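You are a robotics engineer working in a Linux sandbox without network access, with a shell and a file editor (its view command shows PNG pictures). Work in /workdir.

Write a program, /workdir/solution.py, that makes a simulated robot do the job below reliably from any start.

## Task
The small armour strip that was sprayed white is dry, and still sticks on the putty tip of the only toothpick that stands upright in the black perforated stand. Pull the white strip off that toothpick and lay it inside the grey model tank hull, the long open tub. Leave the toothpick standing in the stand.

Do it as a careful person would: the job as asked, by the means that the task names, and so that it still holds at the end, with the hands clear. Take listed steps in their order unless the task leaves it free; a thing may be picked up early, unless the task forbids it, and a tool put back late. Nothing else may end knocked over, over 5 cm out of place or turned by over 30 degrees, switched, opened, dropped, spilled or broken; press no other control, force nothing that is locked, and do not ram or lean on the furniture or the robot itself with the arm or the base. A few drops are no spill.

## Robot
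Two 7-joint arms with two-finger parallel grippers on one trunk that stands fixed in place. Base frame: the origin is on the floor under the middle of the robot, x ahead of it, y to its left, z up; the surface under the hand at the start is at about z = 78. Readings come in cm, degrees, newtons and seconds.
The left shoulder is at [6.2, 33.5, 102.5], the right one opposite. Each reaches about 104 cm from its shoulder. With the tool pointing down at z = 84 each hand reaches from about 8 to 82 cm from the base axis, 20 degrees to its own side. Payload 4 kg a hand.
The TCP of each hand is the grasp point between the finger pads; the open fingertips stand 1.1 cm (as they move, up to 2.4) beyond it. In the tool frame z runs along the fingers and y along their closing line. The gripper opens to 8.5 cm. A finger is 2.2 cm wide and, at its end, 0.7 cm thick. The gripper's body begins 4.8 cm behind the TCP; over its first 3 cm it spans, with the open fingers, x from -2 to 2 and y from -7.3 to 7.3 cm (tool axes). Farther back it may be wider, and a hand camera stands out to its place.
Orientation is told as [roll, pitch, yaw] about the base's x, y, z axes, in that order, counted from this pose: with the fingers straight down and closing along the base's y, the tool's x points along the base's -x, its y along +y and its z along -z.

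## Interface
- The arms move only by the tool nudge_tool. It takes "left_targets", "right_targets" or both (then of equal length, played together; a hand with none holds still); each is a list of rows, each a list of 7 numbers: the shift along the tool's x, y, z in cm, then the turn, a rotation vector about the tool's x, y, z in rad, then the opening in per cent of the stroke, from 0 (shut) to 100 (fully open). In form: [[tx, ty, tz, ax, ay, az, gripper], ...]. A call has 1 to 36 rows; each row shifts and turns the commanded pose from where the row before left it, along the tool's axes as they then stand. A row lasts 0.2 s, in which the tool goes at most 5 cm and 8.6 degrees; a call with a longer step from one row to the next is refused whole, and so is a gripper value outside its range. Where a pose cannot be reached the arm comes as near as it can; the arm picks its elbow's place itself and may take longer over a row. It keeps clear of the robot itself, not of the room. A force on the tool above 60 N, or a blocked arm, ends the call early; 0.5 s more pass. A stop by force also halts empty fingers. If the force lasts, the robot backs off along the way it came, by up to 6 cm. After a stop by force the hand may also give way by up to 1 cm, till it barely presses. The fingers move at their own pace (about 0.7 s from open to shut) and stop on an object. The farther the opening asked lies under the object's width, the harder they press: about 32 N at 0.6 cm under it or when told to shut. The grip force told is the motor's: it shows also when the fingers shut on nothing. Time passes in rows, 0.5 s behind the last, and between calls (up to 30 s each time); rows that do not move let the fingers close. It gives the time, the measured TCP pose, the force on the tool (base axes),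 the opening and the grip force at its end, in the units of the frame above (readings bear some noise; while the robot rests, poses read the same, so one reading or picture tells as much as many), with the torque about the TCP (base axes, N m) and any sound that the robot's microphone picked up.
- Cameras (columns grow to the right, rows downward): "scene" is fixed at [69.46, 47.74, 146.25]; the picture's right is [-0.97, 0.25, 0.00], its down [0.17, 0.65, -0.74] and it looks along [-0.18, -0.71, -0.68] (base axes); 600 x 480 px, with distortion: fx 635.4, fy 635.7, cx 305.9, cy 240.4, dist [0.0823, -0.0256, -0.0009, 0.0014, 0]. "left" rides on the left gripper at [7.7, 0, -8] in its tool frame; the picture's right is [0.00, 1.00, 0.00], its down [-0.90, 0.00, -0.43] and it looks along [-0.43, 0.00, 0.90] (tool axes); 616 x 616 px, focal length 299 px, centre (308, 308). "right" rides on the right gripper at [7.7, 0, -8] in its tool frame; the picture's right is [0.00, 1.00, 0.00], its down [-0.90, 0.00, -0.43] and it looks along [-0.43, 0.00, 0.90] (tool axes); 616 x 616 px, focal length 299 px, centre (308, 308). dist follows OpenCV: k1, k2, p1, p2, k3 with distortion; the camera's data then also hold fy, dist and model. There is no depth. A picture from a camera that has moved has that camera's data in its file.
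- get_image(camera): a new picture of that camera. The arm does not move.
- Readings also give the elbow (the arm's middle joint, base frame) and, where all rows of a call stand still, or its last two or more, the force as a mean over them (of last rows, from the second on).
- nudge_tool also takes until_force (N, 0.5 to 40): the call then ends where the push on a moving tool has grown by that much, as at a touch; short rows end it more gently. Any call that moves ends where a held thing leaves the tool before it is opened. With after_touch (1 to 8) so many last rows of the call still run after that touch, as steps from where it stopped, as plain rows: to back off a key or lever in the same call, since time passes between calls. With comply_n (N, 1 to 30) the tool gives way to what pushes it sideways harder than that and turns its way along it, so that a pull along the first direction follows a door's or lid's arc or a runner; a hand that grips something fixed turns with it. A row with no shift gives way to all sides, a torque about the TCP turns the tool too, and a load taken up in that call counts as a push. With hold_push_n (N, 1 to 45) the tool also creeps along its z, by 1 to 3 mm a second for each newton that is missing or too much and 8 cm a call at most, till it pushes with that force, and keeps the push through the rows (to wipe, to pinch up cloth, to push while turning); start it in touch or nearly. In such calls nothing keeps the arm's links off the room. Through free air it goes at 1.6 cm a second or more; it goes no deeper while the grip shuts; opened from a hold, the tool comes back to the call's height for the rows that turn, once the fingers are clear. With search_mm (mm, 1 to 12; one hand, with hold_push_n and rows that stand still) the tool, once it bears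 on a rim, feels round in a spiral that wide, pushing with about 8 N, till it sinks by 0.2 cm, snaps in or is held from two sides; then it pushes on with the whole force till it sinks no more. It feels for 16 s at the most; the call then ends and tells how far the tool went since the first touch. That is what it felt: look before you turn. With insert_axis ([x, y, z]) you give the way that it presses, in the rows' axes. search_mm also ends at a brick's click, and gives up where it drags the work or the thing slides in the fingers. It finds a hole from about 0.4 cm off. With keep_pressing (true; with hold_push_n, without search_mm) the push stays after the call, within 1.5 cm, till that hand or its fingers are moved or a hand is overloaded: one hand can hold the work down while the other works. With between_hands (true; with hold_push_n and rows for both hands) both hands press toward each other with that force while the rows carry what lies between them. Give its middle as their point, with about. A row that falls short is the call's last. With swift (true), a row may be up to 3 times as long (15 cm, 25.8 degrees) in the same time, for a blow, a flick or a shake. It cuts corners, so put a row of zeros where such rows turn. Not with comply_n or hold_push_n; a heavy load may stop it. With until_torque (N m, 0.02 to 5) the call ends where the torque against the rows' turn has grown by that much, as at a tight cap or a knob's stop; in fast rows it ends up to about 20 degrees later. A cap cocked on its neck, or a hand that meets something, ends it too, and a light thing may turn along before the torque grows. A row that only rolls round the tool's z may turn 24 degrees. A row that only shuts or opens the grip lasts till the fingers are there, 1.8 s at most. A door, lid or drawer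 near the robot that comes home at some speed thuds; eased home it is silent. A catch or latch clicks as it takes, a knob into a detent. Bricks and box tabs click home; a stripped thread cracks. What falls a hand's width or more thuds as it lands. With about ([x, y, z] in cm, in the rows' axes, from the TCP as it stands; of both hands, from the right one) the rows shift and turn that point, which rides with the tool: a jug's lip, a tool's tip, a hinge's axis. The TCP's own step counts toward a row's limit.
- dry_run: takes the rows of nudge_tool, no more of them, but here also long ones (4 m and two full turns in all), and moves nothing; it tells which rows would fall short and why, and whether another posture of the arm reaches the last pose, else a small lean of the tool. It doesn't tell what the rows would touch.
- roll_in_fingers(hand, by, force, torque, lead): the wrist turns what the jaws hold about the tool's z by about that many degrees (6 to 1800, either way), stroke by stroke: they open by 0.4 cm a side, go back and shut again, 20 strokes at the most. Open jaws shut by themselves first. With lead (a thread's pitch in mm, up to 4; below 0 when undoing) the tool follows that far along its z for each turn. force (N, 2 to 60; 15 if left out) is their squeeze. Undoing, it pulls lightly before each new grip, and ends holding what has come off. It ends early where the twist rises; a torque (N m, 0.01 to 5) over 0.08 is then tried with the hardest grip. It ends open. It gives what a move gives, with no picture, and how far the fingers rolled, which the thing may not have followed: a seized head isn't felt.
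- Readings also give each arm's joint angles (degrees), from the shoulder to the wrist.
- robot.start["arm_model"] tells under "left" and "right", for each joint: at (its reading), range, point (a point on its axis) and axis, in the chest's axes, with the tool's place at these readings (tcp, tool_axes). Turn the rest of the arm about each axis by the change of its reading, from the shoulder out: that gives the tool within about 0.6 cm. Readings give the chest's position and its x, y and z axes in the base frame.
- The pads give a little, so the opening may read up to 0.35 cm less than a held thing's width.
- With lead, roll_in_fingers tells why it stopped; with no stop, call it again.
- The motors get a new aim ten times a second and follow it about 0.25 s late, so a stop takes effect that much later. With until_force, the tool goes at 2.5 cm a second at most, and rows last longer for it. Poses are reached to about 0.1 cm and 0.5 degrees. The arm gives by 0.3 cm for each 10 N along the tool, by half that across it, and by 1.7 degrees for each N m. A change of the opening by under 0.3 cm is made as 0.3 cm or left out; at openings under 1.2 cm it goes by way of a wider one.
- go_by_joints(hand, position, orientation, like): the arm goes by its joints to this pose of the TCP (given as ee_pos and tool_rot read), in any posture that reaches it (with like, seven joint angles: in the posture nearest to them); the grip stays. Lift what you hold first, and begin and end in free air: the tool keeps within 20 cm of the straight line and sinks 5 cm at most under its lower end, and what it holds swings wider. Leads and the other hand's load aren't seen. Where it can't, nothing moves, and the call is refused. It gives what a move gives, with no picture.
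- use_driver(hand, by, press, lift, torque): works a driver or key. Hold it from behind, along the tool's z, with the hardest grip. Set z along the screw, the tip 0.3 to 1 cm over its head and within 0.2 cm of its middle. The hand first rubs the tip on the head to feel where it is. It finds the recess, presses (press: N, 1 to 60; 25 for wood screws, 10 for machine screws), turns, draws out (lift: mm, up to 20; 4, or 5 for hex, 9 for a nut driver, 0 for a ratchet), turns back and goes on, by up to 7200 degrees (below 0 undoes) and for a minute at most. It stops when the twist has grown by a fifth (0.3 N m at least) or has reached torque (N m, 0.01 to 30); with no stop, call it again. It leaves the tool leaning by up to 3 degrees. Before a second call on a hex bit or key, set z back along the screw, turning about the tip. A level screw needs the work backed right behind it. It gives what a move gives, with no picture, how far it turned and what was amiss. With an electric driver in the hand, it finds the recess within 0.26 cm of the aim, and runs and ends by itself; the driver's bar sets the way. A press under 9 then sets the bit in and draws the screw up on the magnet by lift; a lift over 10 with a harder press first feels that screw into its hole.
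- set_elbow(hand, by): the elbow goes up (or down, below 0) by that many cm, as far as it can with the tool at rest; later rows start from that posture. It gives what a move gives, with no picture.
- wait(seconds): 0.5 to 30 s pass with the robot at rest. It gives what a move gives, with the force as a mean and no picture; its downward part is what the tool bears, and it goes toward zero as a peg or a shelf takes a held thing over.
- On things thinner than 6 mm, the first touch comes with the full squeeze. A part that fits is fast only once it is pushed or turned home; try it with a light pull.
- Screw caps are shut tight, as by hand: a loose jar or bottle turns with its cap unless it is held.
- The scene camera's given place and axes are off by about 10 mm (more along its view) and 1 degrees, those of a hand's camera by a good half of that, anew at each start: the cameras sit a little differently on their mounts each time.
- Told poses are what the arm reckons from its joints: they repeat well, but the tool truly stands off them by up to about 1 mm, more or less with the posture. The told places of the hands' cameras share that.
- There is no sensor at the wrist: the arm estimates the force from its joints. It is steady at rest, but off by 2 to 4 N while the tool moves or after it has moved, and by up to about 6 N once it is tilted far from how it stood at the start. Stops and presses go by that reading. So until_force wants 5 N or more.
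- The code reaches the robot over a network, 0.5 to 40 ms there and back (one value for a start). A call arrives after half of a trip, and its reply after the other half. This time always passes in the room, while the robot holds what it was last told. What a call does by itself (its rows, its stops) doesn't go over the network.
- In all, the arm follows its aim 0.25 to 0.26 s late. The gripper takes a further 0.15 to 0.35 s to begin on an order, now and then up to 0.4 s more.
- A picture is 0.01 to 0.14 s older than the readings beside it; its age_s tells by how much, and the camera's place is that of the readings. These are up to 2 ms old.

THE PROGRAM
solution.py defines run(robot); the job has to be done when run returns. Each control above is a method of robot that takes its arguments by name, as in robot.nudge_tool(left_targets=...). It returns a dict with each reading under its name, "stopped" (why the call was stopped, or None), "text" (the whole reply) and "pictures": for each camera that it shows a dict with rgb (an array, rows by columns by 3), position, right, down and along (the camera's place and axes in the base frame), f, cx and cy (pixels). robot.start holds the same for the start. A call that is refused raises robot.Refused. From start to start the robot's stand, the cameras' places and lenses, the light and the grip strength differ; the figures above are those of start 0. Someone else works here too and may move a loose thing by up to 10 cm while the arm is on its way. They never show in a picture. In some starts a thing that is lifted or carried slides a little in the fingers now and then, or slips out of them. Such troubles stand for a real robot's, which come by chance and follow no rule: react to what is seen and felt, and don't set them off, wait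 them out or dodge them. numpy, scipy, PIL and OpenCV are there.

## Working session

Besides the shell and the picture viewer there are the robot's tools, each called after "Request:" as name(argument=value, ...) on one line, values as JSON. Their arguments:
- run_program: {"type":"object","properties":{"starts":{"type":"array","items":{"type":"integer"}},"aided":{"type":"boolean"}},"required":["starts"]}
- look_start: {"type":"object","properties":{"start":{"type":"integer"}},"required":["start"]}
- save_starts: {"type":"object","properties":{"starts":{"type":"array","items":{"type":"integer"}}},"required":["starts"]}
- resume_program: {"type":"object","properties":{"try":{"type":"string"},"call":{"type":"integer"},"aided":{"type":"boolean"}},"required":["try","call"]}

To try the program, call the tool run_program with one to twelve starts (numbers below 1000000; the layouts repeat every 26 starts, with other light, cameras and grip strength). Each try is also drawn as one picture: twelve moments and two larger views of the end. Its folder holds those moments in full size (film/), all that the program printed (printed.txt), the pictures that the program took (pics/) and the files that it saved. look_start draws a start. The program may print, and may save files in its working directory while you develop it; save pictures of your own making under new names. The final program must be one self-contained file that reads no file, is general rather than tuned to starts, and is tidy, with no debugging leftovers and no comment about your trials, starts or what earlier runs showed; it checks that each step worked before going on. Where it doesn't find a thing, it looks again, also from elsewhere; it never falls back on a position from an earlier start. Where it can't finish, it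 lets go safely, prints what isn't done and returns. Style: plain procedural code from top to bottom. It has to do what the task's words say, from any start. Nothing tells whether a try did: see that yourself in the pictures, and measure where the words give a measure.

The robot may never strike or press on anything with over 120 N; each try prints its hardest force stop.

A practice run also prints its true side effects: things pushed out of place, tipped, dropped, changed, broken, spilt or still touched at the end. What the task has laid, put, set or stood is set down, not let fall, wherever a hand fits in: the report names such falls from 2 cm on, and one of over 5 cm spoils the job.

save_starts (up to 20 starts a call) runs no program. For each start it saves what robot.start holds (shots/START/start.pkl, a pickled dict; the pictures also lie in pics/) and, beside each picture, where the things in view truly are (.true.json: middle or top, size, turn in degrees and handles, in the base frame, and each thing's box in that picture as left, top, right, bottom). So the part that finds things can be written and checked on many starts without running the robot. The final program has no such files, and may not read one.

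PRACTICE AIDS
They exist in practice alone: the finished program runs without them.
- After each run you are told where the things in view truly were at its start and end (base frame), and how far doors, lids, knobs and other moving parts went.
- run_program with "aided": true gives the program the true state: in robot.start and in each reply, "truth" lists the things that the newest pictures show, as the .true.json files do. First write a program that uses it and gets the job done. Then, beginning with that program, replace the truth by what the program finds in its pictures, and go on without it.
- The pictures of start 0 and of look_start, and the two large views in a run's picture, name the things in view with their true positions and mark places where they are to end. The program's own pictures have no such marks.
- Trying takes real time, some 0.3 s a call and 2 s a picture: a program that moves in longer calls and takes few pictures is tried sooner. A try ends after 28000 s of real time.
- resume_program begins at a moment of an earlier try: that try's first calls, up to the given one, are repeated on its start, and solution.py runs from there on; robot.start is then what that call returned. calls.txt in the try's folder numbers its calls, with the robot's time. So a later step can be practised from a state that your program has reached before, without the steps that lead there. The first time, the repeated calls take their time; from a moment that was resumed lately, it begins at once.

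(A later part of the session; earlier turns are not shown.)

```bash
cd /workdir && cat p2_see.py
```

```text
# ---------------------------------------------------------------- cameras

def project(view, points):
    local = (np.asarray(points, float) - view["eye"]) @ view["axes"]
    return local[..., :2] / np.maximum(local[..., 2:], 1e-3) * view["f"] + view["centre"]


def ray(view, pixels):
    directions = np.insert((pixels - view["centre"]) / view["f"], 2, 1.0, axis=-1) @ view["axes"].T
    return directions / np.linalg.norm(directions, axis=-1, keepdims=True)


def at_height(view, pixels, z):
    directions = ray(view, pixels)
    return view["eye"] + directions * (z - view["eye"][2]) / directions[..., 2:]


def pixels_per_cm(view, point):
    return view["f"] / ((point - view["eye"]) @ view["axes"][:, 2])


def sample(image, pixels):
    return map_coordinates(image, [pixels[..., 1], pixels[..., 0]], order=1, mode="nearest")


def plane(around, radius, step, z):
    """A level, square grid of points."""
    offsets = np.arange(-radius, radius, step)
    return np.stack(np.broadcast_arrays(around[0] + offsets, around[1] + offsets[:, None], z), -1)


def laid_flat(view, image, points):
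    """What an image of this view holds at each point of a grid; zero outside it."""
    return cv2.remap(image, project(view, points).astype(np.float32), None, cv2.INTER_LINEAR)


def nearest(views, point, count):
    return sorted(views, key=lambda view: np.linalg.norm(view["tool"][0] - point))[:count]


def mounted(view, mount):
    """The view with its camera placed by a mount, which is a place and axes in the tool frame."""
    position, axes = view["tool"]
    return dict(view, eye=position + axes @ mount[0], axes=axes @ mount[1])


def pad_points(view):
    """Points on the open pads' edges in the tool frame, and each edge's normal in the view, to its brighter side."""
    points, normals = [], []
    for side, (start, end, brighter, count) in itertools.product((-1, 1), PAD_EDGES):
        edge = (np.linspace(start, end, count) + [0, view["gap"] / 2, 0]) * [1, side, 1]
        a, b, c = project(view, [edge[0], edge[-1], edge[0] + np.multiply(brighter, [0.1, 0.1 * side, 0.1])])
        normal = unit([b[1] - a[1], a[0] - b[0]])
        points.extend(edge)
        normals.extend([normal * np.sign(normal @ (c - a))] * count)
    return np.array(points), np.array(normals)


def fit_mount(views):
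    """Find the camera's true mount from the open finger pads; None if they don't fit.

    The pictures are averaged, which keeps the pads sharp and fades what lies behind them. For each of several
    rolls of the camera, the best shift is searched for and refined; the fit with the clearest edges is taken.
    """
    first = views[0]
    position, axes = first["tool"]
    told_eye, told_axes = axes.T @ (first["eye"] - position), axes.T @ first["axes"]

    def camera(change):
        return dict(first, eye=told_eye + change[:3], axes=told_axes @ Rotation.from_rotvec(change[3:]).as_matrix())

    def contrast(image, pixels, width):
        return sample(image, pixels + width * normals) - sample(image, pixels - width * normals)

    def misses(change):
        return ((project(camera(change), points) - found) * normals).sum(1)

    points, normals = pad_points(camera(np.zeros(6)))
    log_grey = np.mean([np.log(view["rgb"] + 12.0).mean(2) for view in views], 0)
    soft, sharp = cv2.GaussianBlur(log_grey, (0, 0), 1.2), cv2.GaussianBlur(np.exp(log_grey), (0, 0), 0.7)
    across, along = np.arange(-1.8, 1.81, 0.1), np.arange(-3.3, 3.31, 0.15)
    shifts = np.stack(np.meshgrid(across, across, along), -1).reshape(-1, 1, 3)
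    fits = []
    for roll in np.radians(np.linspace(-1.5, 1.5, 5)):
        change = np.array([0, 0, 0, 0, 0, roll])
        scores = np.clip(contrast(soft, project(camera(change), points - shifts), 2.0), -0.3, 0.4).mean(1)
        change[:3] = shifts[scores.argmax(), 0]
        for width in (4.0, 3.0, 2.0):
            pixels = project(camera(change), points) + np.arange(-width, width + 0.01, 0.1)[:, None, None] * normals
            found = pixels[contrast(sharp, pixels, 0.8).argmax(0), np.arange(len(points))]
            change = least_squares(lambda trial: np.r_[misses(trial) / 0.3, trial[:3] / 0.5, trial[3:] / 0.006],
                                   change, loss="soft_l1").x
        clear = (contrast(soft, project(camera(change), points), 2.0) > 0.1) & (abs(misses(change)) < 1.0)
        fits.append((clear.mean(), camera(change)))
    share, best = max(fits, key=lambda fit: fit[0])
    return (best["eye"], best["axes"]) if share > 0.85 else None


def clear_of_hand(view):
    """A mask of the pixels that the hand's own fingers and body don't cover."""
    position, axes = view["tool"]
    half, tip = view["gap"] / 2, fingertip(view["gap"])
    mask = np.ones(view["rgb"].shape[:2], np.uint8)
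    boxes = [(2.2, -7.3, 7.3, -7.5, -5.5)]
    for side in (-1, 1):
        boxes.append((1.2, side * (half - 0.1), side * (half + 1.3), tip - 4.5, tip + 0.1))
        boxes.append((1.7, side * (half - 0.1), side * (half + 2.8), -7.5, tip - 3.9))
        boxes.append((1.5, side * (half + 1.0), side * (half + 4.5), -7.5, tip - 6.5))
    for x, y0, y1, z0, z1 in boxes:
        corners = np.array(list(itertools.product((-x, x), (y0, y1), (z0, z1))))
        cv2.fillConvexPoly(mask, cv2.convexHull(project(view, position + corners @ axes.T).astype(np.int32)), 0)
    return mask


# ---------------------------------------------------------------- finding things

def white_blobs(view):
    """The outlines of all small, oblong, white patches that stand out from their surroundings."""
    if "blobs" in view:
        return view["blobs"]
    rgb = cv2.GaussianBlur(view["rgb"].astype(np.float32), (0, 0), 0.6)
    white, brightest = rgb.min(2), rgb.max(2)
    blobs = []
    for level in range(50, 250, 10):
        for contour in cv2.findContours((white > level).astype(np.uint8), cv2.RETR_LIST, cv2.CHAIN_APPROX_NONE)[0]:
            if not 20 < len(contour) < 300 or cv2.contourArea(contour, True) > 0:
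                continue
            middle, sides, _ = cv2.minAreaRect(contour)
            short, long = np.sort(sides) + 1
            if not 1.4 < long / short < 8 or cv2.contourArea(contour) < 0.68 * sides[0] * sides[1]:
                continue
            outline = contour[:, 0].astype(float)
            outward = (outline - middle) / np.maximum(np.linalg.norm(outline - middle, axis=1, keepdims=True), 1e-6)
            inner = (outline + 2 * np.array(middle)) / 3
            inside, around = np.median(sample(white, inner)), np.median(sample(white, outline + 6 * outward))
            if inside < around + 20 or inside < 0.7 * np.median(sample(brightest, inner)):
                continue
            off_middle = abs((level - around) / (inside - around) - 0.45)
            if off_middle < 0.3:
                blobs.append(dict(outline=outline, middle=np.array(middle), length=long, off_middle=off_middle))
    kept = []
    for blob in sorted(blobs, key=lambda blob: blob["off_middle"]):
        if all(np.linalg.norm(blob["middle"] - other["middle"]) > 0.25 * blob["length"] for other in kept):
            kept.append(blob)
    view["blobs"] = kept
    return kept


def blob_near(view, point, tolerance):
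    """The white blob of the strip's size that is seen nearest to a point, or None."""
    scale = pixels_per_cm(view, point)
    pixel = project(view, point)
    near = [blob for blob in white_blobs(view) if np.linalg.norm(blob["middle"] - pixel) < tolerance * scale
            and 0.55 < blob["length"] / scale / STRIP_LENGTH < 1.5]
    return min(near, key=lambda blob: np.linalg.norm(blob["middle"] - pixel), default=None)


def meeting_point(sightings):
    """The point nearest to the sight lines of some (view, blob) pairs, and its greatest distance from them."""
    across = [np.eye(3) - np.outer(*[ray(view, blob["middle"])] * 2) for view, blob in sightings]
    eyes = [view["eye"] for view, _ in sightings]
    point = np.linalg.lstsq(sum(across), sum(a @ eye for a, eye in zip(across, eyes)), rcond=None)[0]
    return point, max(np.linalg.norm(a @ (point - eye)) for a, eye in zip(across, eyes))


def fit_strip(sightings):
    """Fit a short bar to the outlines in two or more (view, blob) pairs."""
    angles = np.linspace(0, 2 * np.pi, 24, endpoint=False)
    circle = np.column_stack([np.cos(angles), np.sin(angles)])
    extents = [(blob["outline"] @ circle.T).max(0) + 0.4 for _, blob in sightings]

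    def misses(bar):
        section = bar[6] * circle @ frame(bar[3:6], UP)[:, :2].T
        corners = bar[:3] + np.vstack([section + bar[3:6], section - bar[3:6]])
        return np.concatenate([((project(view, corners) @ circle.T).max(0) - extent)
                               * np.linalg.norm(bar[:3] - view["eye"]) / view["f"]
                               for (view, _), extent in zip(sightings, extents)])

    centre = meeting_point(sightings)[0]
    view, blob = sightings[0]
    lengthwise = np.linalg.svd(blob["outline"] - blob["middle"], full_matrices=False)[2][0]
    half = unit(at_height(view, blob["middle"] + lengthwise, centre[2]) - at_height(view, blob["middle"], centre[2]))
    bar = least_squares(misses, np.r_[centre, half * STRIP_LENGTH / 2, 0.4]).x
    return dict(centre=bar[:3], axis=unit(bar[3:6]), length=2 * np.linalg.norm(bar[3:6]), width=2 * abs(bar[6]),
                misfit=np.sqrt(np.mean(misses(bar) ** 2)))


def is_strip(bar):
    return (abs(bar["length"] - STRIP_LENGTH) < 0.5 and 0.4 < bar["width"] < 1.2 and abs(bar["axis"][2]) < 0.6
            and bar["misfit"] < 0.15)


def white_bars(views):
    """White things of the strip's shape, held up as on a toothpick, that two views agree on; the best fit first."""
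    bars = []
    for first, second in itertools.combinations(views, 2):
        if np.linalg.norm(first["eye"] - second["eye"]) < 6:
            continue
        for one, other in itertools.product(white_blobs(first), white_blobs(second)):
            sightings = [(first, one), (second, other)]
            point, miss = meeting_point(sightings)
            if miss > 0.25 or not PLATE + 3 < point[2] < TABLE + 12:
                continue
            if all(1.5 < blob["length"] / pixels_per_cm(view, point) < 5 for view, blob in sightings):
                bars.append(fit_strip(sightings))
    return sorted(filter(is_strip, bars), key=lambda bar: bar["misfit"])


def is_over_stand(views, point):
    """Whether some view shows a dark, colourless plate with a regular grid of holes near under the point."""
    plate = plane(point, 3.2, 0.1, PLATE)
    frequency = np.hypot(*np.meshgrid(*[np.fft.fftfreq(len(plate), 0.1)] * 2))
    for view in views:
        rgb = laid_flat(view, view["rgb"], plate).astype(np.float32)
        dark = (rgb.max(2) < 190) & (np.ptp(rgb, axis=2) < 0.3 * rgb.max(2) + 8)
        dark &= laid_flat(view, clear_of_hand(view), plate) > 0
        if dark.mean() < 0.5:
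            continue
        grey = np.log(rgb.mean(2) + 10)
        texture = np.clip(grey - cv2.medianBlur(grey, 5), -0.3, 0.3) * dark
        spectrum = abs(np.fft.fft2(texture * np.outer(*[np.hanning(len(plate))] * 2)))
        if spectrum[(frequency > 1.2) & (frequency < 2.5)].max() > 28:
            return True
    return False


def raised_strip(views):
    """The strip on its toothpick over the stand, found in three views in a row, measured in the nearest; or None."""
    for three in zip(views, views[1:], views[2:]):
        for bar in white_bars(three):
            if is_over_stand(three, bar["centre"]):
                closer = white_bars(nearest(views, bar["centre"], 3))
                return next((other for other in closer if np.linalg.norm(other["centre"] - bar["centre"]) < 1.5), bar)
    return None


def toothpick_plane(view, top, foot, slack):
    """The normal of the plane through the camera and a thin brown line near top-foot; None if there is none."""
    rgb = cv2.GaussianBlur(view["rgb"].astype(np.float32), (0, 0), 1.2)
    brown = np.clip((rgb[..., 0] - rgb[..., 2]) / (rgb[..., 0] + rgb[..., 2] + 20), 0, None)
    a, b = project(view, [top, foot])
    across = unit([b[1] - a[1], a[0] - b[0]])
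    scale = pixels_per_cm(view, top)
    shifts = np.arange(-slack * scale, slack * scale, 0.5)
    shift_a, shift_b = (grid.reshape(-1, 1, 1) for grid in np.meshgrid(shifts, shifts))
    share = np.linspace(0, 1, 25)[:, None]
    pixels = (a + shift_a * across) * (1 - share) + (b + shift_b * across) * share
    beside = (0.15 * scale + 2.5) * across
    ridge = sample(brown, pixels) - np.maximum(sample(brown, pixels + beside), sample(brown, pixels - beside))
    score = np.clip(ridge, 0, None).mean(1)
    if score.max() < 0.04:
        return None
    line = pixels[score.argmax()]
    return unit(np.cross(ray(view, line[0]), ray(view, line[-1])))


def fit_toothpick(views, strip):
    """The toothpick under the strip, from two views: its top, its foot on the plate and its upward direction."""
    centre = strip["centre"]
    up = unit(UP - strip["axis"] * strip["axis"][2])
    foot = centre - up * (centre[2] - PLATE) / up[2]
    normals = [toothpick_plane(view, centre - up, foot, 1.8) for view in views]
    if any(normal is None for normal in normals):
        return None
    direction = unit(np.cross(*normals))
    direction *= np.sign(direction[2])
    distances = [normal @ view["eye"] for normal, view in zip(normals, views)]
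    top = np.linalg.solve([*normals, direction], [*distances, direction @ centre])
    if direction[2] < np.cos(np.radians(30)) or np.linalg.norm(top - centre) > STRIP_LENGTH / 2:
        return None
    return dict(top=top, foot=top - direction * (top[2] - PLATE) / direction[2], up=direction)


def newly_white(view, bare):
    """How surely (0 to 1) each pixel is white and, exposure aside, was darker in an earlier view from there."""
    rows, columns = np.indices(view["rgb"].shape[:2])
    table = at_height(view, np.stack([columns, rows], -1), TABLE)
    now = cv2.GaussianBlur(view["rgb"], (0, 0), 0.6)
    before = laid_flat(bare, cv2.GaussianBlur(bare["rgb"], (0, 0), 0.6).min(2), table)
    gain = 100 * np.log((now.min(2) + 20.0) / (before + 20.0))
    usual_gain = cv2.medianBlur(np.clip(gain + 128, 0, 255).astype(np.uint8), 41) - 128.0
    brighter = 100 * np.log((now.min(2) + 20.0) / (cv2.dilate(before, None) + 20.0)) - usual_gain
    white = np.clip((now.min(2) - 115.0) / 50, 0, 1) * (now.min(2) > 0.65 * now.max(2))
    return (np.clip((brighter - 4) / 8, 0, 1) * white * (before > 0) * clear_of_hand(view)).astype(np.float32)


def small_patch(masked_views, around, radius, step, heights, ruled_out=()):
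    """The points of the small, lone patch that the most masks agree on at some height; None if under three do."""
    best, best_score = None, 0.0
    for z in heights:
        points = plane(around, radius, step, z)
        votes = sum(laid_flat(view, mask, points) for view, mask in masked_views)
        for spot in ruled_out:
            votes *= np.linalg.norm((points - spot)[..., :2], axis=2) > 2.0
< truncated lines 296-406 >
...flat(view, np.log(view["rgb"] + np.float32(50)), table)
        flat[laid_flat(view, cv2.erode(clear_of_hand(view), None, borderValue=0), table) == 0] = np.nan
        flats.append(flat)
    with warnings.catch_warnings():
        warnings.simplefilter("ignore")
        return flats, np.nanmedian(flats, 0)


def low_things(bare_views, around):
    """Points on the outlines of what lies near a place and looks like neither the blue sheet nor the ground there."""
    table = plane(around, 16, 0.2, TABLE + 0.3)
    common = top_views(bare_views, table)[1]
    sheet = common[..., 2] - common[..., 0] > np.interp(common[..., 2], np.log([200, 280]), [0.35, 0.14])
    here = np.linalg.norm(table[..., :2] - around[:2], axis=2) < 0.6
    unlike = abs(common - np.median(common[here], 0)).max(2) > (0.0 if sheet[here].all() else 0.25)
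    things = (unlike & ~sheet).astype(np.uint8)
    outlines = table[things > cv2.erode(things, None)]
    return np.vstack([outlines, outlines[::2] + 0.7 * UP])


def tall_things(views):
    """Points of whatever stands higher than the tubs, from a grid of views.

    Laid flat on the table, the views agree wherever they show the table. A point in the air is
    taken as filled if nearly every view departs from the common picture where it looks through that point.
    """
    air = np.array([plane(TABLE_MIDDLE, 40, 0.6, z) for z in np.arange(TABLE + 4, CROSSING_HEIGHT - 2, 0.6)])
    table = plane(TABLE_MIDDLE, 62, 0.25, TABLE + 0.5)
    smoothed = [dict(view, rgb=cv2.morphologyEx(view["rgb"], cv2.MORPH_CLOSE, np.ones((6, 6)))) for view in views]
    flats, common = top_views(smoothed, table)
    low, high = cv2.erode(common, None), cv2.dilate(common, None)

    votes, count = 0, 0
    for view, flat in zip(views, flats):
        blue_mat = flat[..., 2] - flat[..., 0] > 0.35
        departs = cv2.dilate(((np.maximum(flat - high, low - flat).max(2) > 0.15) & ~blue_mat).astype(np.uint8), None)
        eye = view["eye"]
        behind = eye[:2] + (air[..., :2] - eye[:2]) * (eye[2] - TABLE - 0.5) / (eye[2] - air[..., 2:])
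        cells = np.moveaxis((behind - table[0, 0, :2]) / 0.25, -1, 0)[::-1]
        votes = votes + map_coordinates(departs, cells, order=0)
        count = count + map_coordinates(np.isfinite(flat[..., 0]).astype(np.uint8), cells, order=0)
    lumps = label((count >= 4) & (votes >= 0.75 * count), np.ones((3, 3, 3)))[0]
    weights = np.where(air[..., 2] < TABLE + 9, 5, 1)  # small lumps are chance, all the more where they float high
    return air[(lumps > 0) & (np.bincount(lumps.ravel(), weights.ravel())[lumps] >= 60)]


# ---------------------------------------------------------------- planning the right hand's poses near the table
# Obstacles are rows of x, y, z and the room to be left round that point.

def with_margin(points, margin):
    return np.column_stack([points, np.full(len(points), margin)])


def hand_parts(opening):
    """The hand as boxes in the tool frame: their middles in x, half sizes in x and y, roundings and front ends."""
    tip = fingertip(opening)
    return np.transpose([(0, 1.1, opening / 2 + 0.7, 0, tip),        # pads
                         (0, 1.7, opening / 2 + 3.0, 0, tip - 4.0),  # links
                         (0, 2.0, opening / 4 + 4.7, 0, -4.0),       # knuckles
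                         (0, 2.0, 6.6, 0, -5.5),                     # body
                         (0, 0, 0, 4.7, -7.8),                       # wrist
                         (7, 4.0, 3.5, 0, -5.5)])                    # camera


def room_left(obstacles, position, axes, opening):
    """The room that the hand leaves to each obstacle on its way, along its z, to a pose."""
    middle, half_x, half_y, rounding, front = hand_parts(opening)
    x, y, z = ((obstacles[:, :3] - position) @ axes).T[..., None]
    beside = np.hypot(np.maximum(abs(x - middle) - half_x, 0), np.maximum(abs(y) - half_y, 0)) - rounding
    return np.maximum(beside, z - front).min(1) - obstacles[:, 3]


def clearance(obstacles, position, axes, opening):
    """The least room left to any obstacle, or between the gripper's body and the table."""
    middle, half_x, half_y, rounding, front = hand_parts(opening)[:, 2:]
    rise_x, rise_y, rise_z = axes[2]
    sag = (half_x + rounding) * abs(rise_x) + (half_y + rounding) * abs(rise_y)
    lowest = position[2] + middle * rise_x + front * rise_z - sag
    return room_left(obstacles, position, axes, opening).min(initial=lowest.min() - TABLE - 2)


def within_touch(obstacles, point, radius):
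    """The obstacles that matter while the fingertips are within radius of a point: low ones only meet those."""
    limits = radius + np.where(obstacles[:, 2] < TABLE + 1.8, 0, 20)
    return obstacles[np.linalg.norm(obstacles[:, :2] - point[:2], axis=1) < limits]


def upright_axes(closing):
    """The axes of the upright hand that close along this direction, as far as the wrist's range allows."""
    sides = np.cross(closing, UP), np.cross(UP, closing)
    return [frame(-UP, side) for side in sides if -100 < np.degrees(np.arctan2(side[1], side[0])) < 160]


def is_new(spot, tried):
    return all(np.linalg.norm(spot - other) > 0.3 for other in tried)


def floor_grip(strip, obstacles, tried=()):
    """The best pose, not tried before, that has the pads down at the floor beside a lying strip's ends.

    The hand may lean, and the pads may be off the strip's middle, as long as the edges of both come low enough there.
    The upright hand may be a little askew. The score is 1 at best, and far less where the pose isn't possible.
    """
    floor = strip["centre"] - LYING_HEIGHT / 2 * UP
    obstacles = within_touch(obstacles, floor, 5.0)
    opening = STRIP_LENGTH + 1.1 + max(STRIP_LENGTH - strip["length"], 0.0)
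    leaning, askew = list(itertools.product([0], (0, 2, -2), range(-20, 37, 4))), [(12, 0, 0), (-12, 0, 0)]
    angles = sorted(leaning + askew, key=np.linalg.norm)
    rotations = Rotation.from_euler("ZXY", angles, degrees=True).as_matrix()
    costs = np.abs(angles) @ (0.04, 0.15, 0.005)
    best = dict(score=-np.inf, possible=False)
    for (rotation, cost), upright in itertools.product(zip(rotations, costs), upright_axes(strip["axis"])):
        axes = upright @ rotation
        too_far = overreach("right", floor + 3 * UP - fingertip(opening) * axes[:, 2], axes)
        slope = (STRIP_LENGTH + 0.7) * abs(axes[2, 1])
        for shift in (0.0, 0.3, -0.3, 0.55, -0.55, 0.75, -0.75, 0.9, -0.9):
            edge_height = shift * axes[2, 0] + 1.1 * abs(axes[2, 0])
            off_middle = abs(shift) + STRIP_LENGTH / 2 * abs(axes[:, 0] @ strip["axis"])
            drawback = cost + shift ** 2 + 4 * edge_height + 0.2 * too_far + 3 * (too_far > 0)
            if edge_height + slope < 0.22 and off_middle < 0.95 and 1 - drawback > best["score"]:
                position = floor + (edge_height + slope / 2) * UP - axes @ (shift, 0, fingertip(opening))
                room = clearance(obstacles, position, axes, opening)
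                score = min(room, 1) - drawback - 3 * (room < 0)
                if score > best["score"] and is_new(position, tried):
                    best = dict(position=position, axes=axes, opening=opening, score=score,
                                possible=room > 0 and not too_far)
    return best


def simulate_pushes(strip, fronts, forward):
    """The strip's places and headings while the shut pads slide against it without friction, for many pushes at once.

    Points and directions on the floor are complex numbers; fronts has the middles of the pads' front edges by step.
    """
    corners = np.array([[1 + 1j], [1 - 1j], [-1 - 1j], [-1 + 1j]])
    spread = (STRIP_LENGTH ** 2 + STRIP_WIDTH ** 2) / 12
    place, heading, states = complex(*strip["centre"][:2]), complex(*strip["axis"][:2]), []
    for front in fronts:
        boxes = [(front - 0.7 * forward, forward, 0.7, 1.1), (place, heading, STRIP_LENGTH / 2, STRIP_WIDTH / 2)]
        for sign in (1, -1):
            (middle, direction, half_x, half_y), (other_middle, other_direction, other_x, other_y) = boxes[::sign]
            points = other_middle + other_direction * (corners.real * other_x + 1j * corners.imag * other_y)
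            local = (points - middle) / direction
            depth_x, depth_y = half_x - abs(local.real), half_y - abs(local.imag)
            normal = sign * direction * np.where(depth_x < depth_y, np.sign(local.real), 1j * np.sign(local.imag))
            lever = (np.conj(points - place) * normal).imag
            shove = np.maximum(np.minimum(depth_x, depth_y), 0) / (1 + lever ** 2 / spread)
            place, heading = place + (shove * normal).sum(0), heading * np.exp(1j * (shove * lever).sum(0) / spread)
        states.append((place, heading))
    return np.moveaxis(states, 1, 0)


def pushing_poses(start, end, obstacles):
    """Axes and two places for the TCP with which the shut pads sweep the floor from start to end; or None.

    A slight lean ahead is best, since it keeps the pads from riding up on the strip.
    """
    forward, length = unit(end - start), np.linalg.norm(end - start)
    obstacles = within_touch(obstacles, start, length + 3)
    leans = sorted(itertools.product(range(-10, 36, 5), (0, 4, -4, 8, -8)),
                   key=lambda lean: abs(lean[0] - 10) + 3 * abs(lean[1]))
    for (ahead, sideways), upright in itertools.product(leans, upright_axes(forward)):
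        axes = turn(np.cross(UP, forward), ahead) @ turn(forward, sideways) @ upright
        corners = np.array(list(itertools.product((-1.0, 1.0), (-0.7, 0.7), [fingertip(0)]))) @ axes.T
        offset = corners[np.argsort(corners @ forward)[2:]].mean(0)
        places = np.linspace(start, end, int(length) + 2) - at_level(offset, corners[:, 2].min())
        if all(in_reach("right", place + 3 * UP, axes) and clearance(obstacles, place, axes, 0.0) > 0
               for place in places):
            room = clearance(obstacles, places[0], axes, 0.0)
            return dict(start=places[0], end=places[-1], axes=axes, spot=start, room=room)
    return None


def floor_push(strip, obstacles, tried):
    """The straight push that best brings a lying strip towards an easy grip, from a spot not tried before; or None."""
    floor = strip["centre"] - LYING_HEIGHT / 2 * UP
    angles, offsets = (grid.ravel() for grid in np.meshgrid(np.radians(range(0, 360, 15)), np.arange(-2.0, 2.1, 0.5)))
    forward = complex(*strip["axis"][:2]) * np.exp(1j * angles)
    fronts = complex(*floor[:2]) + forward * (np.arange(-2.5, 13, 0.05)[:, None] + 1j * offsets)
    places, headings = simulate_pushes(strip, fronts, forward)
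    spines = places[..., None] + headings[..., None] * np.linspace(-1, 1, 5)
    low = cKDTree(obstacles[obstacles[:, 2] < floor[2] + 1.5, :2])
    rooms = np.minimum(low.query(np.stack([spines.real, spines.imag], -1))[0].min(2), 0.9)

    def point(number, z):
        return np.array([number.real, number.imag, z])

    best, least_score = None, floor_grip(strip, obstacles, tried)["score"]
    for k, contact in enumerate((places != places[0]).argmax(0)):
        start = point(fronts[contact - 10, k], floor[2])
        if not contact or not is_new(start, tried):
            continue
        for distance in (0.7, 1.3, 2.0, 3.5, 5.5, 8.0, 11.0):
            step = contact + int(distance / 0.05)
            push = pushing_poses(start, point(fronts[step, k], floor[2]), obstacles)
            if not push or rooms[:step, k].min() < rooms[0, k] - 0.1:
                break
            pushed = dict(strip, centre=point(places[step, k], strip["centre"][2]), axis=point(headings[step, k], 0.0))
            drawback = 0.02 * distance + 0.05 * abs(offsets[k]) + max(0.4 - push["room"], 0)
            score = floor_grip(pushed, obstacles)["score"] - drawback
            if score > least_score:
                best, least_score = push, score
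            if places[step, k] == places[-1, k]:
                break
    return best


def laying_pose(hull):
    """The most upright pose that holds the strip lengthwise at the hull's floor, a little short of its middle."""
    along = hull["axis"] * np.sign(hull["axis"] @ (hull["centre"] - SHOULDER["right"]))
    across = unit(np.cross(along, UP))
    across *= np.sign(across[0] + across[1])
    leans = sorted(itertools.product(range(-34, 35, 2), repeat=2), key=lambda lean: lean[0] ** 2 + 3 * lean[1] ** 2)
    for sideways, lengthwise in leans:
        axes = turn(np.cross(across, UP), sideways) @ turn(across, lengthwise) @ frame(-UP, across)
        position = hull["centre"] - 1.5 * along + 1.6 * UP - 1.4 * axes[:, 2]
        if in_reach("right", at_level(position, CARRY_HEIGHT + 1), axes):
            return position, axes
    raise Unfinished("the hull is out of the right hand's reach")


def route_cost(poses, obstacles):
    """The length of straight moves through the poses, more where the hand nears something, infinite if it touches."""
    cost = 0.0
    for (start, start_axes), (end, end_axes) in zip(poses, poses[1:]):
        rotation = Rotation.from_matrix(start_axes.T @ end_axes).as_rotvec()
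        length = np.linalg.norm(end - start)
        count = int(length / 2 + 6 * np.linalg.norm(rotation)) + 1
        for share in np.arange(1, count + 1) / count:
            axes = start_axes @ Rotation.from_rotvec(share * rotation).as_matrix()
            room = clearance(obstacles, start + share * (end - start), axes, STRIP_LENGTH)
            if room < 0:
                return np.inf
            cost += length / count + 2 * max(1.8 - room, 0) ** 2
    return cost


def carrying_route(start, goal, obstacles):
    """Poses that lead from one pose to another, by one bend, as low over the table as the obstacles allow."""
    def length(bend):
        return np.linalg.norm(bend - start[0][:2]) + np.linalg.norm(bend - goal[0][:2])

    def route(bend, bend_axes, height):
        places = [at_level(start[0], max(start[0][2], height)), at_level(bend, height), at_level(goal[0], height)]
        orientations = start[1], bend_axes, goal[1]
        poses = [(place, leaned("right", place, axes)) for place, axes in zip(places, orientations)] + [goal]
        return [pose for pose, before in zip(poses, [start] + poses) if np.linalg.norm(pose[0] - before[0]) > 0.3]

    obstacles = obstacles[room_left(obstacles, *start, STRIP_LENGTH) > 0.3]  # nothing can be where the hand is
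    bends = sorted(plane((start[0] + goal[0]) / 2, 18, 3, TABLE)[..., :2].reshape(-1, 2), key=length)
    for height in (CARRY_HEIGHT, CARRY_HEIGHT + 4, CARRY_HEIGHT + 10):
        best, least = None, np.inf
        for bend, bend_axes in itertools.product(bends, (start[1], goal[1])):
            if length(bend) < least:
                poses = route(bend, bend_axes, height)
                cost = route_cost([start] + poses, obstacles)
                if cost < least:
                    best, least = poses, cost
        if best:
            return best
    return route(bends[0], goal[1], CROSSING_HEIGHT)
```

```bash
cd /workdir && sed -n 290,410p p2_see.py
```

```text
    best, best_score = None, 0.0
    for z in heights:
        points = plane(around, radius, step, z)
        votes = sum(laid_flat(view, mask, points) for view, mask in masked_views)
        for spot in ruled_out:
            votes *= np.linalg.norm((points - spot)[..., :2], axis=2) > 2.0
        weight = votes ** 2 * (votes > 2.2)
        inner, outer = (cv2.boxFilter(weight, -1, (int(size / step) | 1,) * 2, normalize=False) for size in (3.4, 6.0))
        _, score, _, (column, row) = cv2.minMaxLoc(inner - 2 * (outer - inner))
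        if score > best_score + 1:
            middle = points[row, column]
            votes *= abs(points - middle).max(2) < 1.8
            best, best_score = points[votes > max(2.2, 0.5 * votes.max())], score
    return best


def lying_strip(views, bare_views, around, hull):
    """The fallen strip near a place, or None.

    It is a newly white patch of the strip's size, else a smaller one, since the sheet's wrinkles may hide a part.
    The shine on the hull's walls doesn't count.
    """
    masked = [(view, newly_white(view, bare)) for view, bare in zip(views, bare_views)]
    ruled_out, part = [], None
    for _ in range(4):
        rough = small_patch(masked, around, 30, 0.15, (TABLE + 0.3, TABLE + 0.8, PLATE - 0.2), ruled_out)
        if rough is None:
            break
        masked.sort(key=lambda pair: np.linalg.norm(pair[0]["eye"] - rough.mean(0)))
        patch = small_patch(masked[:9], rough.mean(0), 3.5, 0.05, np.arange(TABLE + 0.2, PLATE + 1, 0.1), ruled_out)
        ruled_out.append(rough.mean(0))
        if patch is None or patch[0, 2] > TABLE + 1.3 and is_inside(hull, patch, -1.0).any():
            continue
        corners = cv2.boxPoints(cv2.minAreaRect(patch[:, :2].astype(np.float32)))
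        sides = sorted([corners[0] - corners[1], corners[2] - corners[1]], key=np.linalg.norm)
        width, length = np.linalg.norm(sides, axis=1)
        if 0.6 < length < STRIP_LENGTH + 0.5 and width < STRIP_WIDTH + 0.55:
            height = patch[0, 2] if patch[0, 2] > TABLE + 0.75 else TABLE + LYING_HEIGHT / 2
            strip = dict(centre=at_level(corners.mean(0), height), axis=at_level(sides[1] / length, 0.0), length=length)
            if length > STRIP_LENGTH - 0.5 and width > STRIP_WIDTH - 0.5:
                return strip
            part = part or strip
    return part


def find_tub(tub, views, around, radius):
    """The tub as a colourless rectangle within radius of a point, with its middle and lengthwise direction; or None.

    Only the tub's own plan is colourless both in a top view at the rim's height and in one at the table's.
    """
    step, length, width = 0.15, tub["length"], tub["width"]
    table = plane(around, radius + length / 2 + 2, step, TABLE)
    size = table.shape[:2]
    total, count = np.zeros(size, np.float32), np.zeros(size, np.float32)
    for view in views:
        rgb = cv2.GaussianBlur(view["rgb"].astype(np.float32), (0, 0), 0.7)
        grey = np.minimum((rgb.min(2) / (rgb.max(2) + 1) - 0.62) / 0.08, (rgb.max(2) - tub["brightness"]) / 10)
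        seen, value = 1, 1
        for height in (0.4, tub["height"]):
            seen = seen * laid_flat(view, clear_of_hand(view), table + height * UP)
            value = np.minimum(value, laid_flat(view, np.clip(grey, -1, 1), table + height * UP))
        total += seen * value
        count += seen
    layers = np.dstack([total / np.maximum(count, 1), count > 0])
    near = (np.linalg.norm(table[..., :2] - around[:2], axis=2) < radius).astype(np.uint8)

    def match(angle):
        matrix = cv2.getRotationMatrix2D((size[0] / 2, size[1] / 2), angle, 1)
        turned = cv2.warpAffine(layers, matrix, size)

        def greyness(long, wide, along=0.0, across=0.0):
            box, shift = (int(long / step) | 1, int(wide / step) | 1), (round(across / step), round(along / step))
            mean = cv2.boxFilter(turned, -1, box, borderType=cv2.BORDER_CONSTANT)
            return np.roll(mean[..., 0] / np.maximum(mean[..., 1], 0.6), shift, (0, 1))

        sides = [greyness(length, 1.2, across=sign * (width / 2 + 0.6)) for sign in (-1, 1)]
        ends = [greyness(1.2, width, along=sign * (length / 2 + 0.6)) for sign in (-1, 1)]
        scores = greyness(length, width) - 0.4 * np.maximum(*sides) - 0.2 * sum(sides) - 0.1 * sum(ends)
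        _, score, _, spot = cv2.minMaxLoc(scores, near)
        return (score, angle, *cv2.invertAffineTransform(matrix) @ [*spot, 1])

    angle = max(match(angle) for angle in range(0, 180, 5))[1]
    score, angle, *spot = max(match(angle + change) for change in np.arange(-3, 3.1, 0.5))
    if score < (1.15 if radius > 20 else 1.05):  # a wide search meets more chance matches
        return None
    return dict(tub, centre=table[0, 0] + np.append(spot, 0.0) * step, axis=turn(UP, angle)[:, 0])


def is_inside(tub, points, margin=0.25):
    offsets = (points - tub["centre"]) @ frame(UP, tub["axis"])[:, :2]
    return (abs(offsets) < np.array([tub["length"], tub["width"]]) / 2 - margin).all(-1)


def spots_in_hull(view, hull):
    """Where the view shows something white of the strip's size on the hull's floor, short of the shiny engine."""
    spots, floor = [], dict(hull, length=0.55 * hull["length"])
    for blob in white_blobs(view):
        outline = at_height(view, blob["outline"], TABLE + 0.7)
        width, length = sorted(cv2.minAreaRect(outline[:, :2].astype(np.float32))[1])
        if abs(length - STRIP_LENGTH) < 0.5 and abs(width - STRIP_WIDTH) < 0.6 and is_inside(floor, outline.mean(0)):
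            spots.append(outline.mean(0))
    return spots


def wall_points(tub):
    half = np.array([tub["length"], tub["width"]]) / 2 - 0.1
    corners = half * [(1, 1), (-1, 1), (-1, -1), (1, -1)]
    outline = np.linspace(corners, np.roll(corners, 1, 0), 40).reshape(-1, 2)
    plan = tub["centre"] + outline @ frame(UP, tub["axis"])[:, :2].T
    return np.vstack([plan + height * UP for height in np.arange(tub["height"], 0.5, -0.8)])


def top_views(views, table):
    """The logarithms of each view's colours on a grid, NaN where it doesn't show it, and their median."""
    flats = []
    for view in views:
        flat = laid_flat(view, np.log(view["rgb"] + np.float32(50)), table)
        flat[laid_flat(view, cv2.erode(clear_of_hand(view), None, borderValue=0), table) == 0] = np.nan
        flats.append(flat)
    with warnings.catch_warnings():
        warnings.simplefilter("ignore")
```

```bash
cd /workdir && sed -n 1,290p p3_do.py
```

```text
# ---------------------------------------------------------------- moving and looking
# A rig is a dict of the robot, its latest readings and what has been learned in this run.

def pose(rig, hand):
    return np.array(rig["now"][hand + "_ee_pos"], float), tool_axes(*rig["now"][hand + "_tool_rot"])


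def gap(rig, hand):
    return rig["now"][hand + "_finger_gap"]


def holds_strip(rig):
    squeezing = 0 < rig["opening"]["right"] <= SQUEEZED and rig["now"]["right_grasp_force"] > 1.0
    return squeezing and gap(rig, "right") < STRIP_LENGTH + 0.4


def send(rig, hand, steps, **options):
    """Play rows of shift and turn at the hand's present opening; the reason for a stop, or None."""
    rows = [[*map(float, step), 100 * rig["opening"][hand] / STROKE] for step in steps]
    for first in range(0, len(rows), 36):
        rig["now"] = rig["robot"].nudge_tool(**{hand + "_targets": rows[first:first + 36]}, **options)
        if rig["now"]["stopped"]:
            break
    return rig["now"]["stopped"]


def move(rig, hand, target, axes=None, step=3.0, touch=None):
    """Go straight to a pose, or with touch only till that force is felt; whether something was touched."""
    position, present = pose(rig, hand)
    rotation = Rotation.from_matrix(present.T @ (present if axes is None else axes)).as_rotvec()
    shift = present.T @ (target - position)
    count = int(max(np.linalg.norm(shift) / step, np.degrees(np.linalg.norm(rotation)) / 7)) + 1
    shift, rotation = shift / count, rotation / count
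    steps = [[*Rotation.from_rotvec(-k * rotation).apply(shift), *rotation] for k in range(count)]
    stopped = send(rig, hand, steps + [np.zeros(6)], **({"until_force": touch} if touch else {}))
    if stopped and "left the tool" in stopped:
        if hand == "right":
            raise Slipped("it left the fingers")
        return move(rig, hand, target, axes, step, touch)
    if stopped and not touch:
        raise Unfinished(f"the {hand} arm was stopped ({stopped})")
    if not stopped and np.linalg.norm(pose(rig, hand)[0] - target) > 1.0:
        raise OutOfReach(f"the {hand} hand can't reach {np.round(target, 1)}")
    return bool(stopped)


def move_leaning(rig, hand, target, axes, **options):
    return move(rig, hand, target, leaned(hand, target, axes), **options)


def set_opening(rig, hand, width):
    rig["opening"][hand] = width
    send(rig, hand, [np.zeros(6)] * 4)


def squeeze_strip(rig):
    """Close the right hand on the strip's ends, firmly but not with all its force; whether it holds the strip."""
    set_opening(rig, "right", SQUEEZED)
    if rig["now"]["right_grasp_force"] < 12:
        set_opening(rig, "right", SQUEEZED - 0.35)
    return holds_strip(rig)


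def back_out(rig, hand, distance):
    position, axes = pose(rig, hand)
    move(rig, hand, position - distance * axes[:, 2], step=1.0)


def rise(rig, hand, height):
    position, axes = pose(rig, hand)
    if position[2] < height - 0.5:
        move_leaning(rig, hand, np.append(position[:2], height), axes)


def take_posture(rig, hand):
    """Swing an arm whose elbow or wrist is the other way round into the usual posture."""
    if np.abs(np.subtract(rig["now"][hand + "_joint angles"], POSTURE[hand])).max() > 60:
        rise(rig, hand, LOOKOUT_HEIGHT + 4)
        rig["now"] = rig["robot"].go_by_joints(hand=hand, position=list(rig["now"][hand + "_ee_pos"]),
                                               orientation=[0.0, 0.0, 0.0], like=POSTURE[hand])


def go_to_lookout(rig, hand, x, y):
    move_leaning(rig, hand, np.array([x, y, LOOKOUT_HEIGHT]), tool_axes(yaw=LOOKOUT_YAW[hand]))


def as_view(rig, hand, picture):
    return dict(rgb=picture["rgb"], f=picture["f"], centre=np.array([picture["cx"], picture["cy"]]) - 0.5,
                eye=np.array(picture["position"], float),
                axes=np.column_stack([picture["right"], picture["down"], picture["along"]]),
                tool=pose(rig, hand), gap=gap(rig, hand))


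def look(rig, hand):
    view = as_view(rig, hand, rig["robot"].get_image(camera=hand)["pictures"][hand])
    return mounted(view, rig["mount"][hand]) if hand in rig["mount"] else view


# ---------------------------------------------------------------- surveying the table

def look_from(rig, hand, spot):
    go_to_lookout(rig, hand, *spot)
    return look(rig, hand)


def scan(rig, hand, offset=(0, 0)):
    return [look_from(rig, hand, np.add(spot, offset)) for spot in LOOKOUTS[hand]]


def calibrate(rig, hand, views):
    """Find the hand camera's true mount from views with open fingers; the views, placed by it."""
    mount = fit_mount(views) or fit_mount(scan(rig, hand, (-4, -4)))
    if not mount:
        raise Unfinished(f"the {hand} camera doesn't show its finger pads clearly")
    rig["mount"][hand] = mount
    return [mounted(view, mount) for view in views]


def search_hull(rig, views=()):
    """Find the hull with the left camera, from one lookout after another, and rest the left hand."""
    hull = find_tub(HULL, views, TABLE_MIDDLE, 42) if views else None
    for spot in LOOKOUTS["left"]:
        if hull:
            break
        hull = find_tub(HULL, [look_from(rig, "left", spot)], TABLE_MIDDLE, 42)
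    go_to_lookout(rig, "left", *LEFT_REST)
    if not hull:
        raise Unfinished("the tank hull wasn't found")
    return hull


def search_strip(rig, views):
    """The strip on its toothpick and the fallen strip, of which one is None; looks again, also from elsewhere.

    The views that showed the strip are kept, and so are the last that showed the table without it.
    """
    aside = (-5, -5)
    for offset in (None, aside, (0, 0)):
        rig["views"] = views if offset is None else scan(rig, "right", offset)
        raised = raised_strip(rig["views"])
        if raised:
            rig["bare views"] = views
            return raised, None
        if rig["toothpick"] and offset != aside:
            expected = rig["hull"]["centre"]
            rig["hull"] = find_tub(HULL, nearest(rig["views"], expected, 9), expected, 13) or rig["hull"]
            fallen = lying_strip(rig["views"], rig["bare views"], rig["last place"], rig["hull"])
            if fallen:
                return None, fallen
    raise Unfinished("the white strip wasn't found")


def map_obstacles(rig, fallen=None):
    """The toothpick, the walls of the hull and the stand, and the tall things outside those two.

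    Near a fallen strip, there are also the low things and the places where the fingers were blocked.
    """
    views, top, foot = rig["views"], rig["toothpick"]["top"], rig["toothpick"]["foot"]
    things = with_margin(tall_things(views), 0.7)
    if fallen:
        things = np.vstack([things, with_margin(low_things(rig["bare views"], fallen["centre"]), 0.15)])
    known = [with_margin(np.linspace(foot, top, 12), 0.5), *rig["blocked"]]
    for tub in filter(None, [rig["hull"], find_tub(STAND, nearest(views, foot, 9), foot, 9)]):
        known.append(with_margin(wall_points(tub), 0.15))
        things = things[~is_inside(tub, things[:, :3], -1.0)]
    return np.vstack([things, *known])


# ---------------------------------------------------------------- taking the strip off the toothpick

def leftward(strip, up):
    """The direction square to the strip and to up that points to the left arm's side."""
    side = unit(np.cross(up, strip["axis"]))
    return side * np.sign(side[1])


def grasp_pose(strip, toothpick):
    """The right hand's pose that takes the strip by its ends, slanted so that the left hand has room under it."""
    up = unit(toothpick["up"] - strip["axis"] * (strip["axis"] @ toothpick["up"]))
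    slant = np.radians(30)
    axes = frame(leftward(strip, up) * np.sin(slant) - up * np.cos(slant), up)
    return strip["centre"] - GRIP_DEPTH * axes[:, 2], axes


def grip_on_toothpick(rig, strip):
    """Measure the strip and its toothpick from close by and grip the strip; both, or None if it didn't work."""
    views = []
    for swing in (35, -35):
        side = turn(UP, swing) @ leftward(strip, UP)
        position = strip["centre"] + 5 * UP + 4 * side
        if not views:
            move_leaning(rig, "right", np.append(position[:2], CROSSING_HEIGHT), frame(-UP, side))
        if move_leaning(rig, "right", position, frame(-UP, side), touch=2 * TOUCH):
            return None
        views.append(look(rig, "right"))
    sightings = [(view, blob_near(view, strip["centre"], 1.5)) for view in views]
    if any(blob is None for _, blob in sightings):
        return None
    strip = dict(fit_strip(sightings), axis=strip["axis"])
    toothpick = fit_toothpick(views, strip) if is_strip(strip) else None
    if not toothpick:
        return None

    position, axes = grasp_pose(strip, toothpick)
    move(rig, "right", position - 4 * axes[:, 2] + 2 * UP, axes)
    rig["opening"]["right"] = STRIP_LENGTH + 1.6
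    move(rig, "right", position - 3 * axes[:, 2], axes)
    view = look(rig, "right")
    blob = blob_near(view, strip["centre"], 0.5)
    strip = fit_strip(sightings + [(view, blob)]) if blob else None
    if not strip or not is_strip(strip):
        return None

    move(rig, "right", *grasp_pose(strip, toothpick), step=1.0)
    return (strip, toothpick) if squeeze_strip(rig) else None


def pinch_pose(strip, toothpick):
    """The left hand's pose that pinches the toothpick between the stand and the strip."""
    up, slant = toothpick["up"], np.radians(28)
    for swing in range(46):
        axes = frame(-turn(up, swing) @ leftward(strip, up) * np.cos(slant) - up * np.sin(slant), up)
        position = toothpick["top"] - PINCH_BELOW * up - PINCH_DEPTH * axes[:, 2]
        if in_reach("left", position, axes):
            return position, axes
    raise Unfinished("the toothpick is out of the left hand's reach")


def sight_toothpick(rig, toothpick, slack):
    """The left camera's place and the normal of the plane in which it sees the toothpick, or None for that."""
    view = look(rig, "left")
    top, foot, up = toothpick["top"], toothpick["foot"], toothpick["up"]
    return view["eye"], toothpick_plane(view, top - 1.2 * up, foot + 0.2 * up, slack)


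def pinch_toothpick(rig, toothpick, position, axes):
    """Line the left fingers up with the toothpick by sight and pinch it."""
    for distance in (4.0, 5.5, 7.0):
        move(rig, "left", position - distance * axes[:, 2], axes, step=1.0)
        eye, normal = sight_toothpick(rig, toothpick, 0.9)
        if normal is None:
            continue
        sideways = normal @ (eye - position - PINCH_DEPTH * axes[:, 2]) / (normal @ axes[:, 1])
        aim = position + sideways * axes[:, 1]
        move(rig, "left", aim - 3 * axes[:, 2], axes, step=1.0)
        if not move(rig, "left", aim, axes, step=0.5, touch=2 * TOUCH):
            set_opening(rig, "left", 0.0)
            if 0.08 < gap(rig, "left") < 0.5:
                return
            set_opening(rig, "left", PINCH_OPEN)
    raise Unfinished("the left hand couldn't get hold of the toothpick")


def pull_off(rig, strip, toothpick):
    """Hold the toothpick down with the left hand, pull the strip off with the right, and take the left hand away."""
    position, axes = pinch_pose(strip, toothpick)
    route = [(np.array([52.0, 8.0, LOOKOUT_HEIGHT]), tool_axes(yaw=80)),
             (np.array([position[0] - 12, position[1] + 22, LOOKOUT_HEIGHT - 2]), axes),
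             (position - 14 * axes[:, 2] + 10 * UP, axes),
             (position - 7 * axes[:, 2], axes)]
    rig["opening"]["left"] = PINCH_OPEN
    for waypoint in route:
        move(rig, "left", *waypoint)
    pinch_toothpick(rig, toothpick, position, axes)

    rig["toothpick"], rig["last place"], rig["state"] = toothpick, strip["centre"], "isn't laid in the hull"
    gripped = pose(rig, "right")[0]
    with contextlib.suppress(Slipped):
        move(rig, "right", gripped + 0.7 * toothpick["up"], step=0.15)
        move(rig, "right", gripped + 3.0 * toothpick["up"], step=1.0)

    set_opening(rig, "left", PINCH_OPEN)
    for distance in (5.0, 2.0):
        back_out(rig, "left", distance)
        rig["toothpick stands"] = sight_toothpick(rig, toothpick, 1.5)[1] is not None
        if rig["toothpick stands"]:
            break
    for waypoint in reversed(route):
        move(rig, "left", *waypoint)
    rig["opening"]["left"] = STROKE


def take_off_toothpick(rig, strip):
    """Whether the strip was gripped and pulled."""
    rig["state"] = "is still on its toothpick"
    gripped = grip_on_toothpick(rig, strip)
    if gripped:
        pull_off(rig, *gripped)
```

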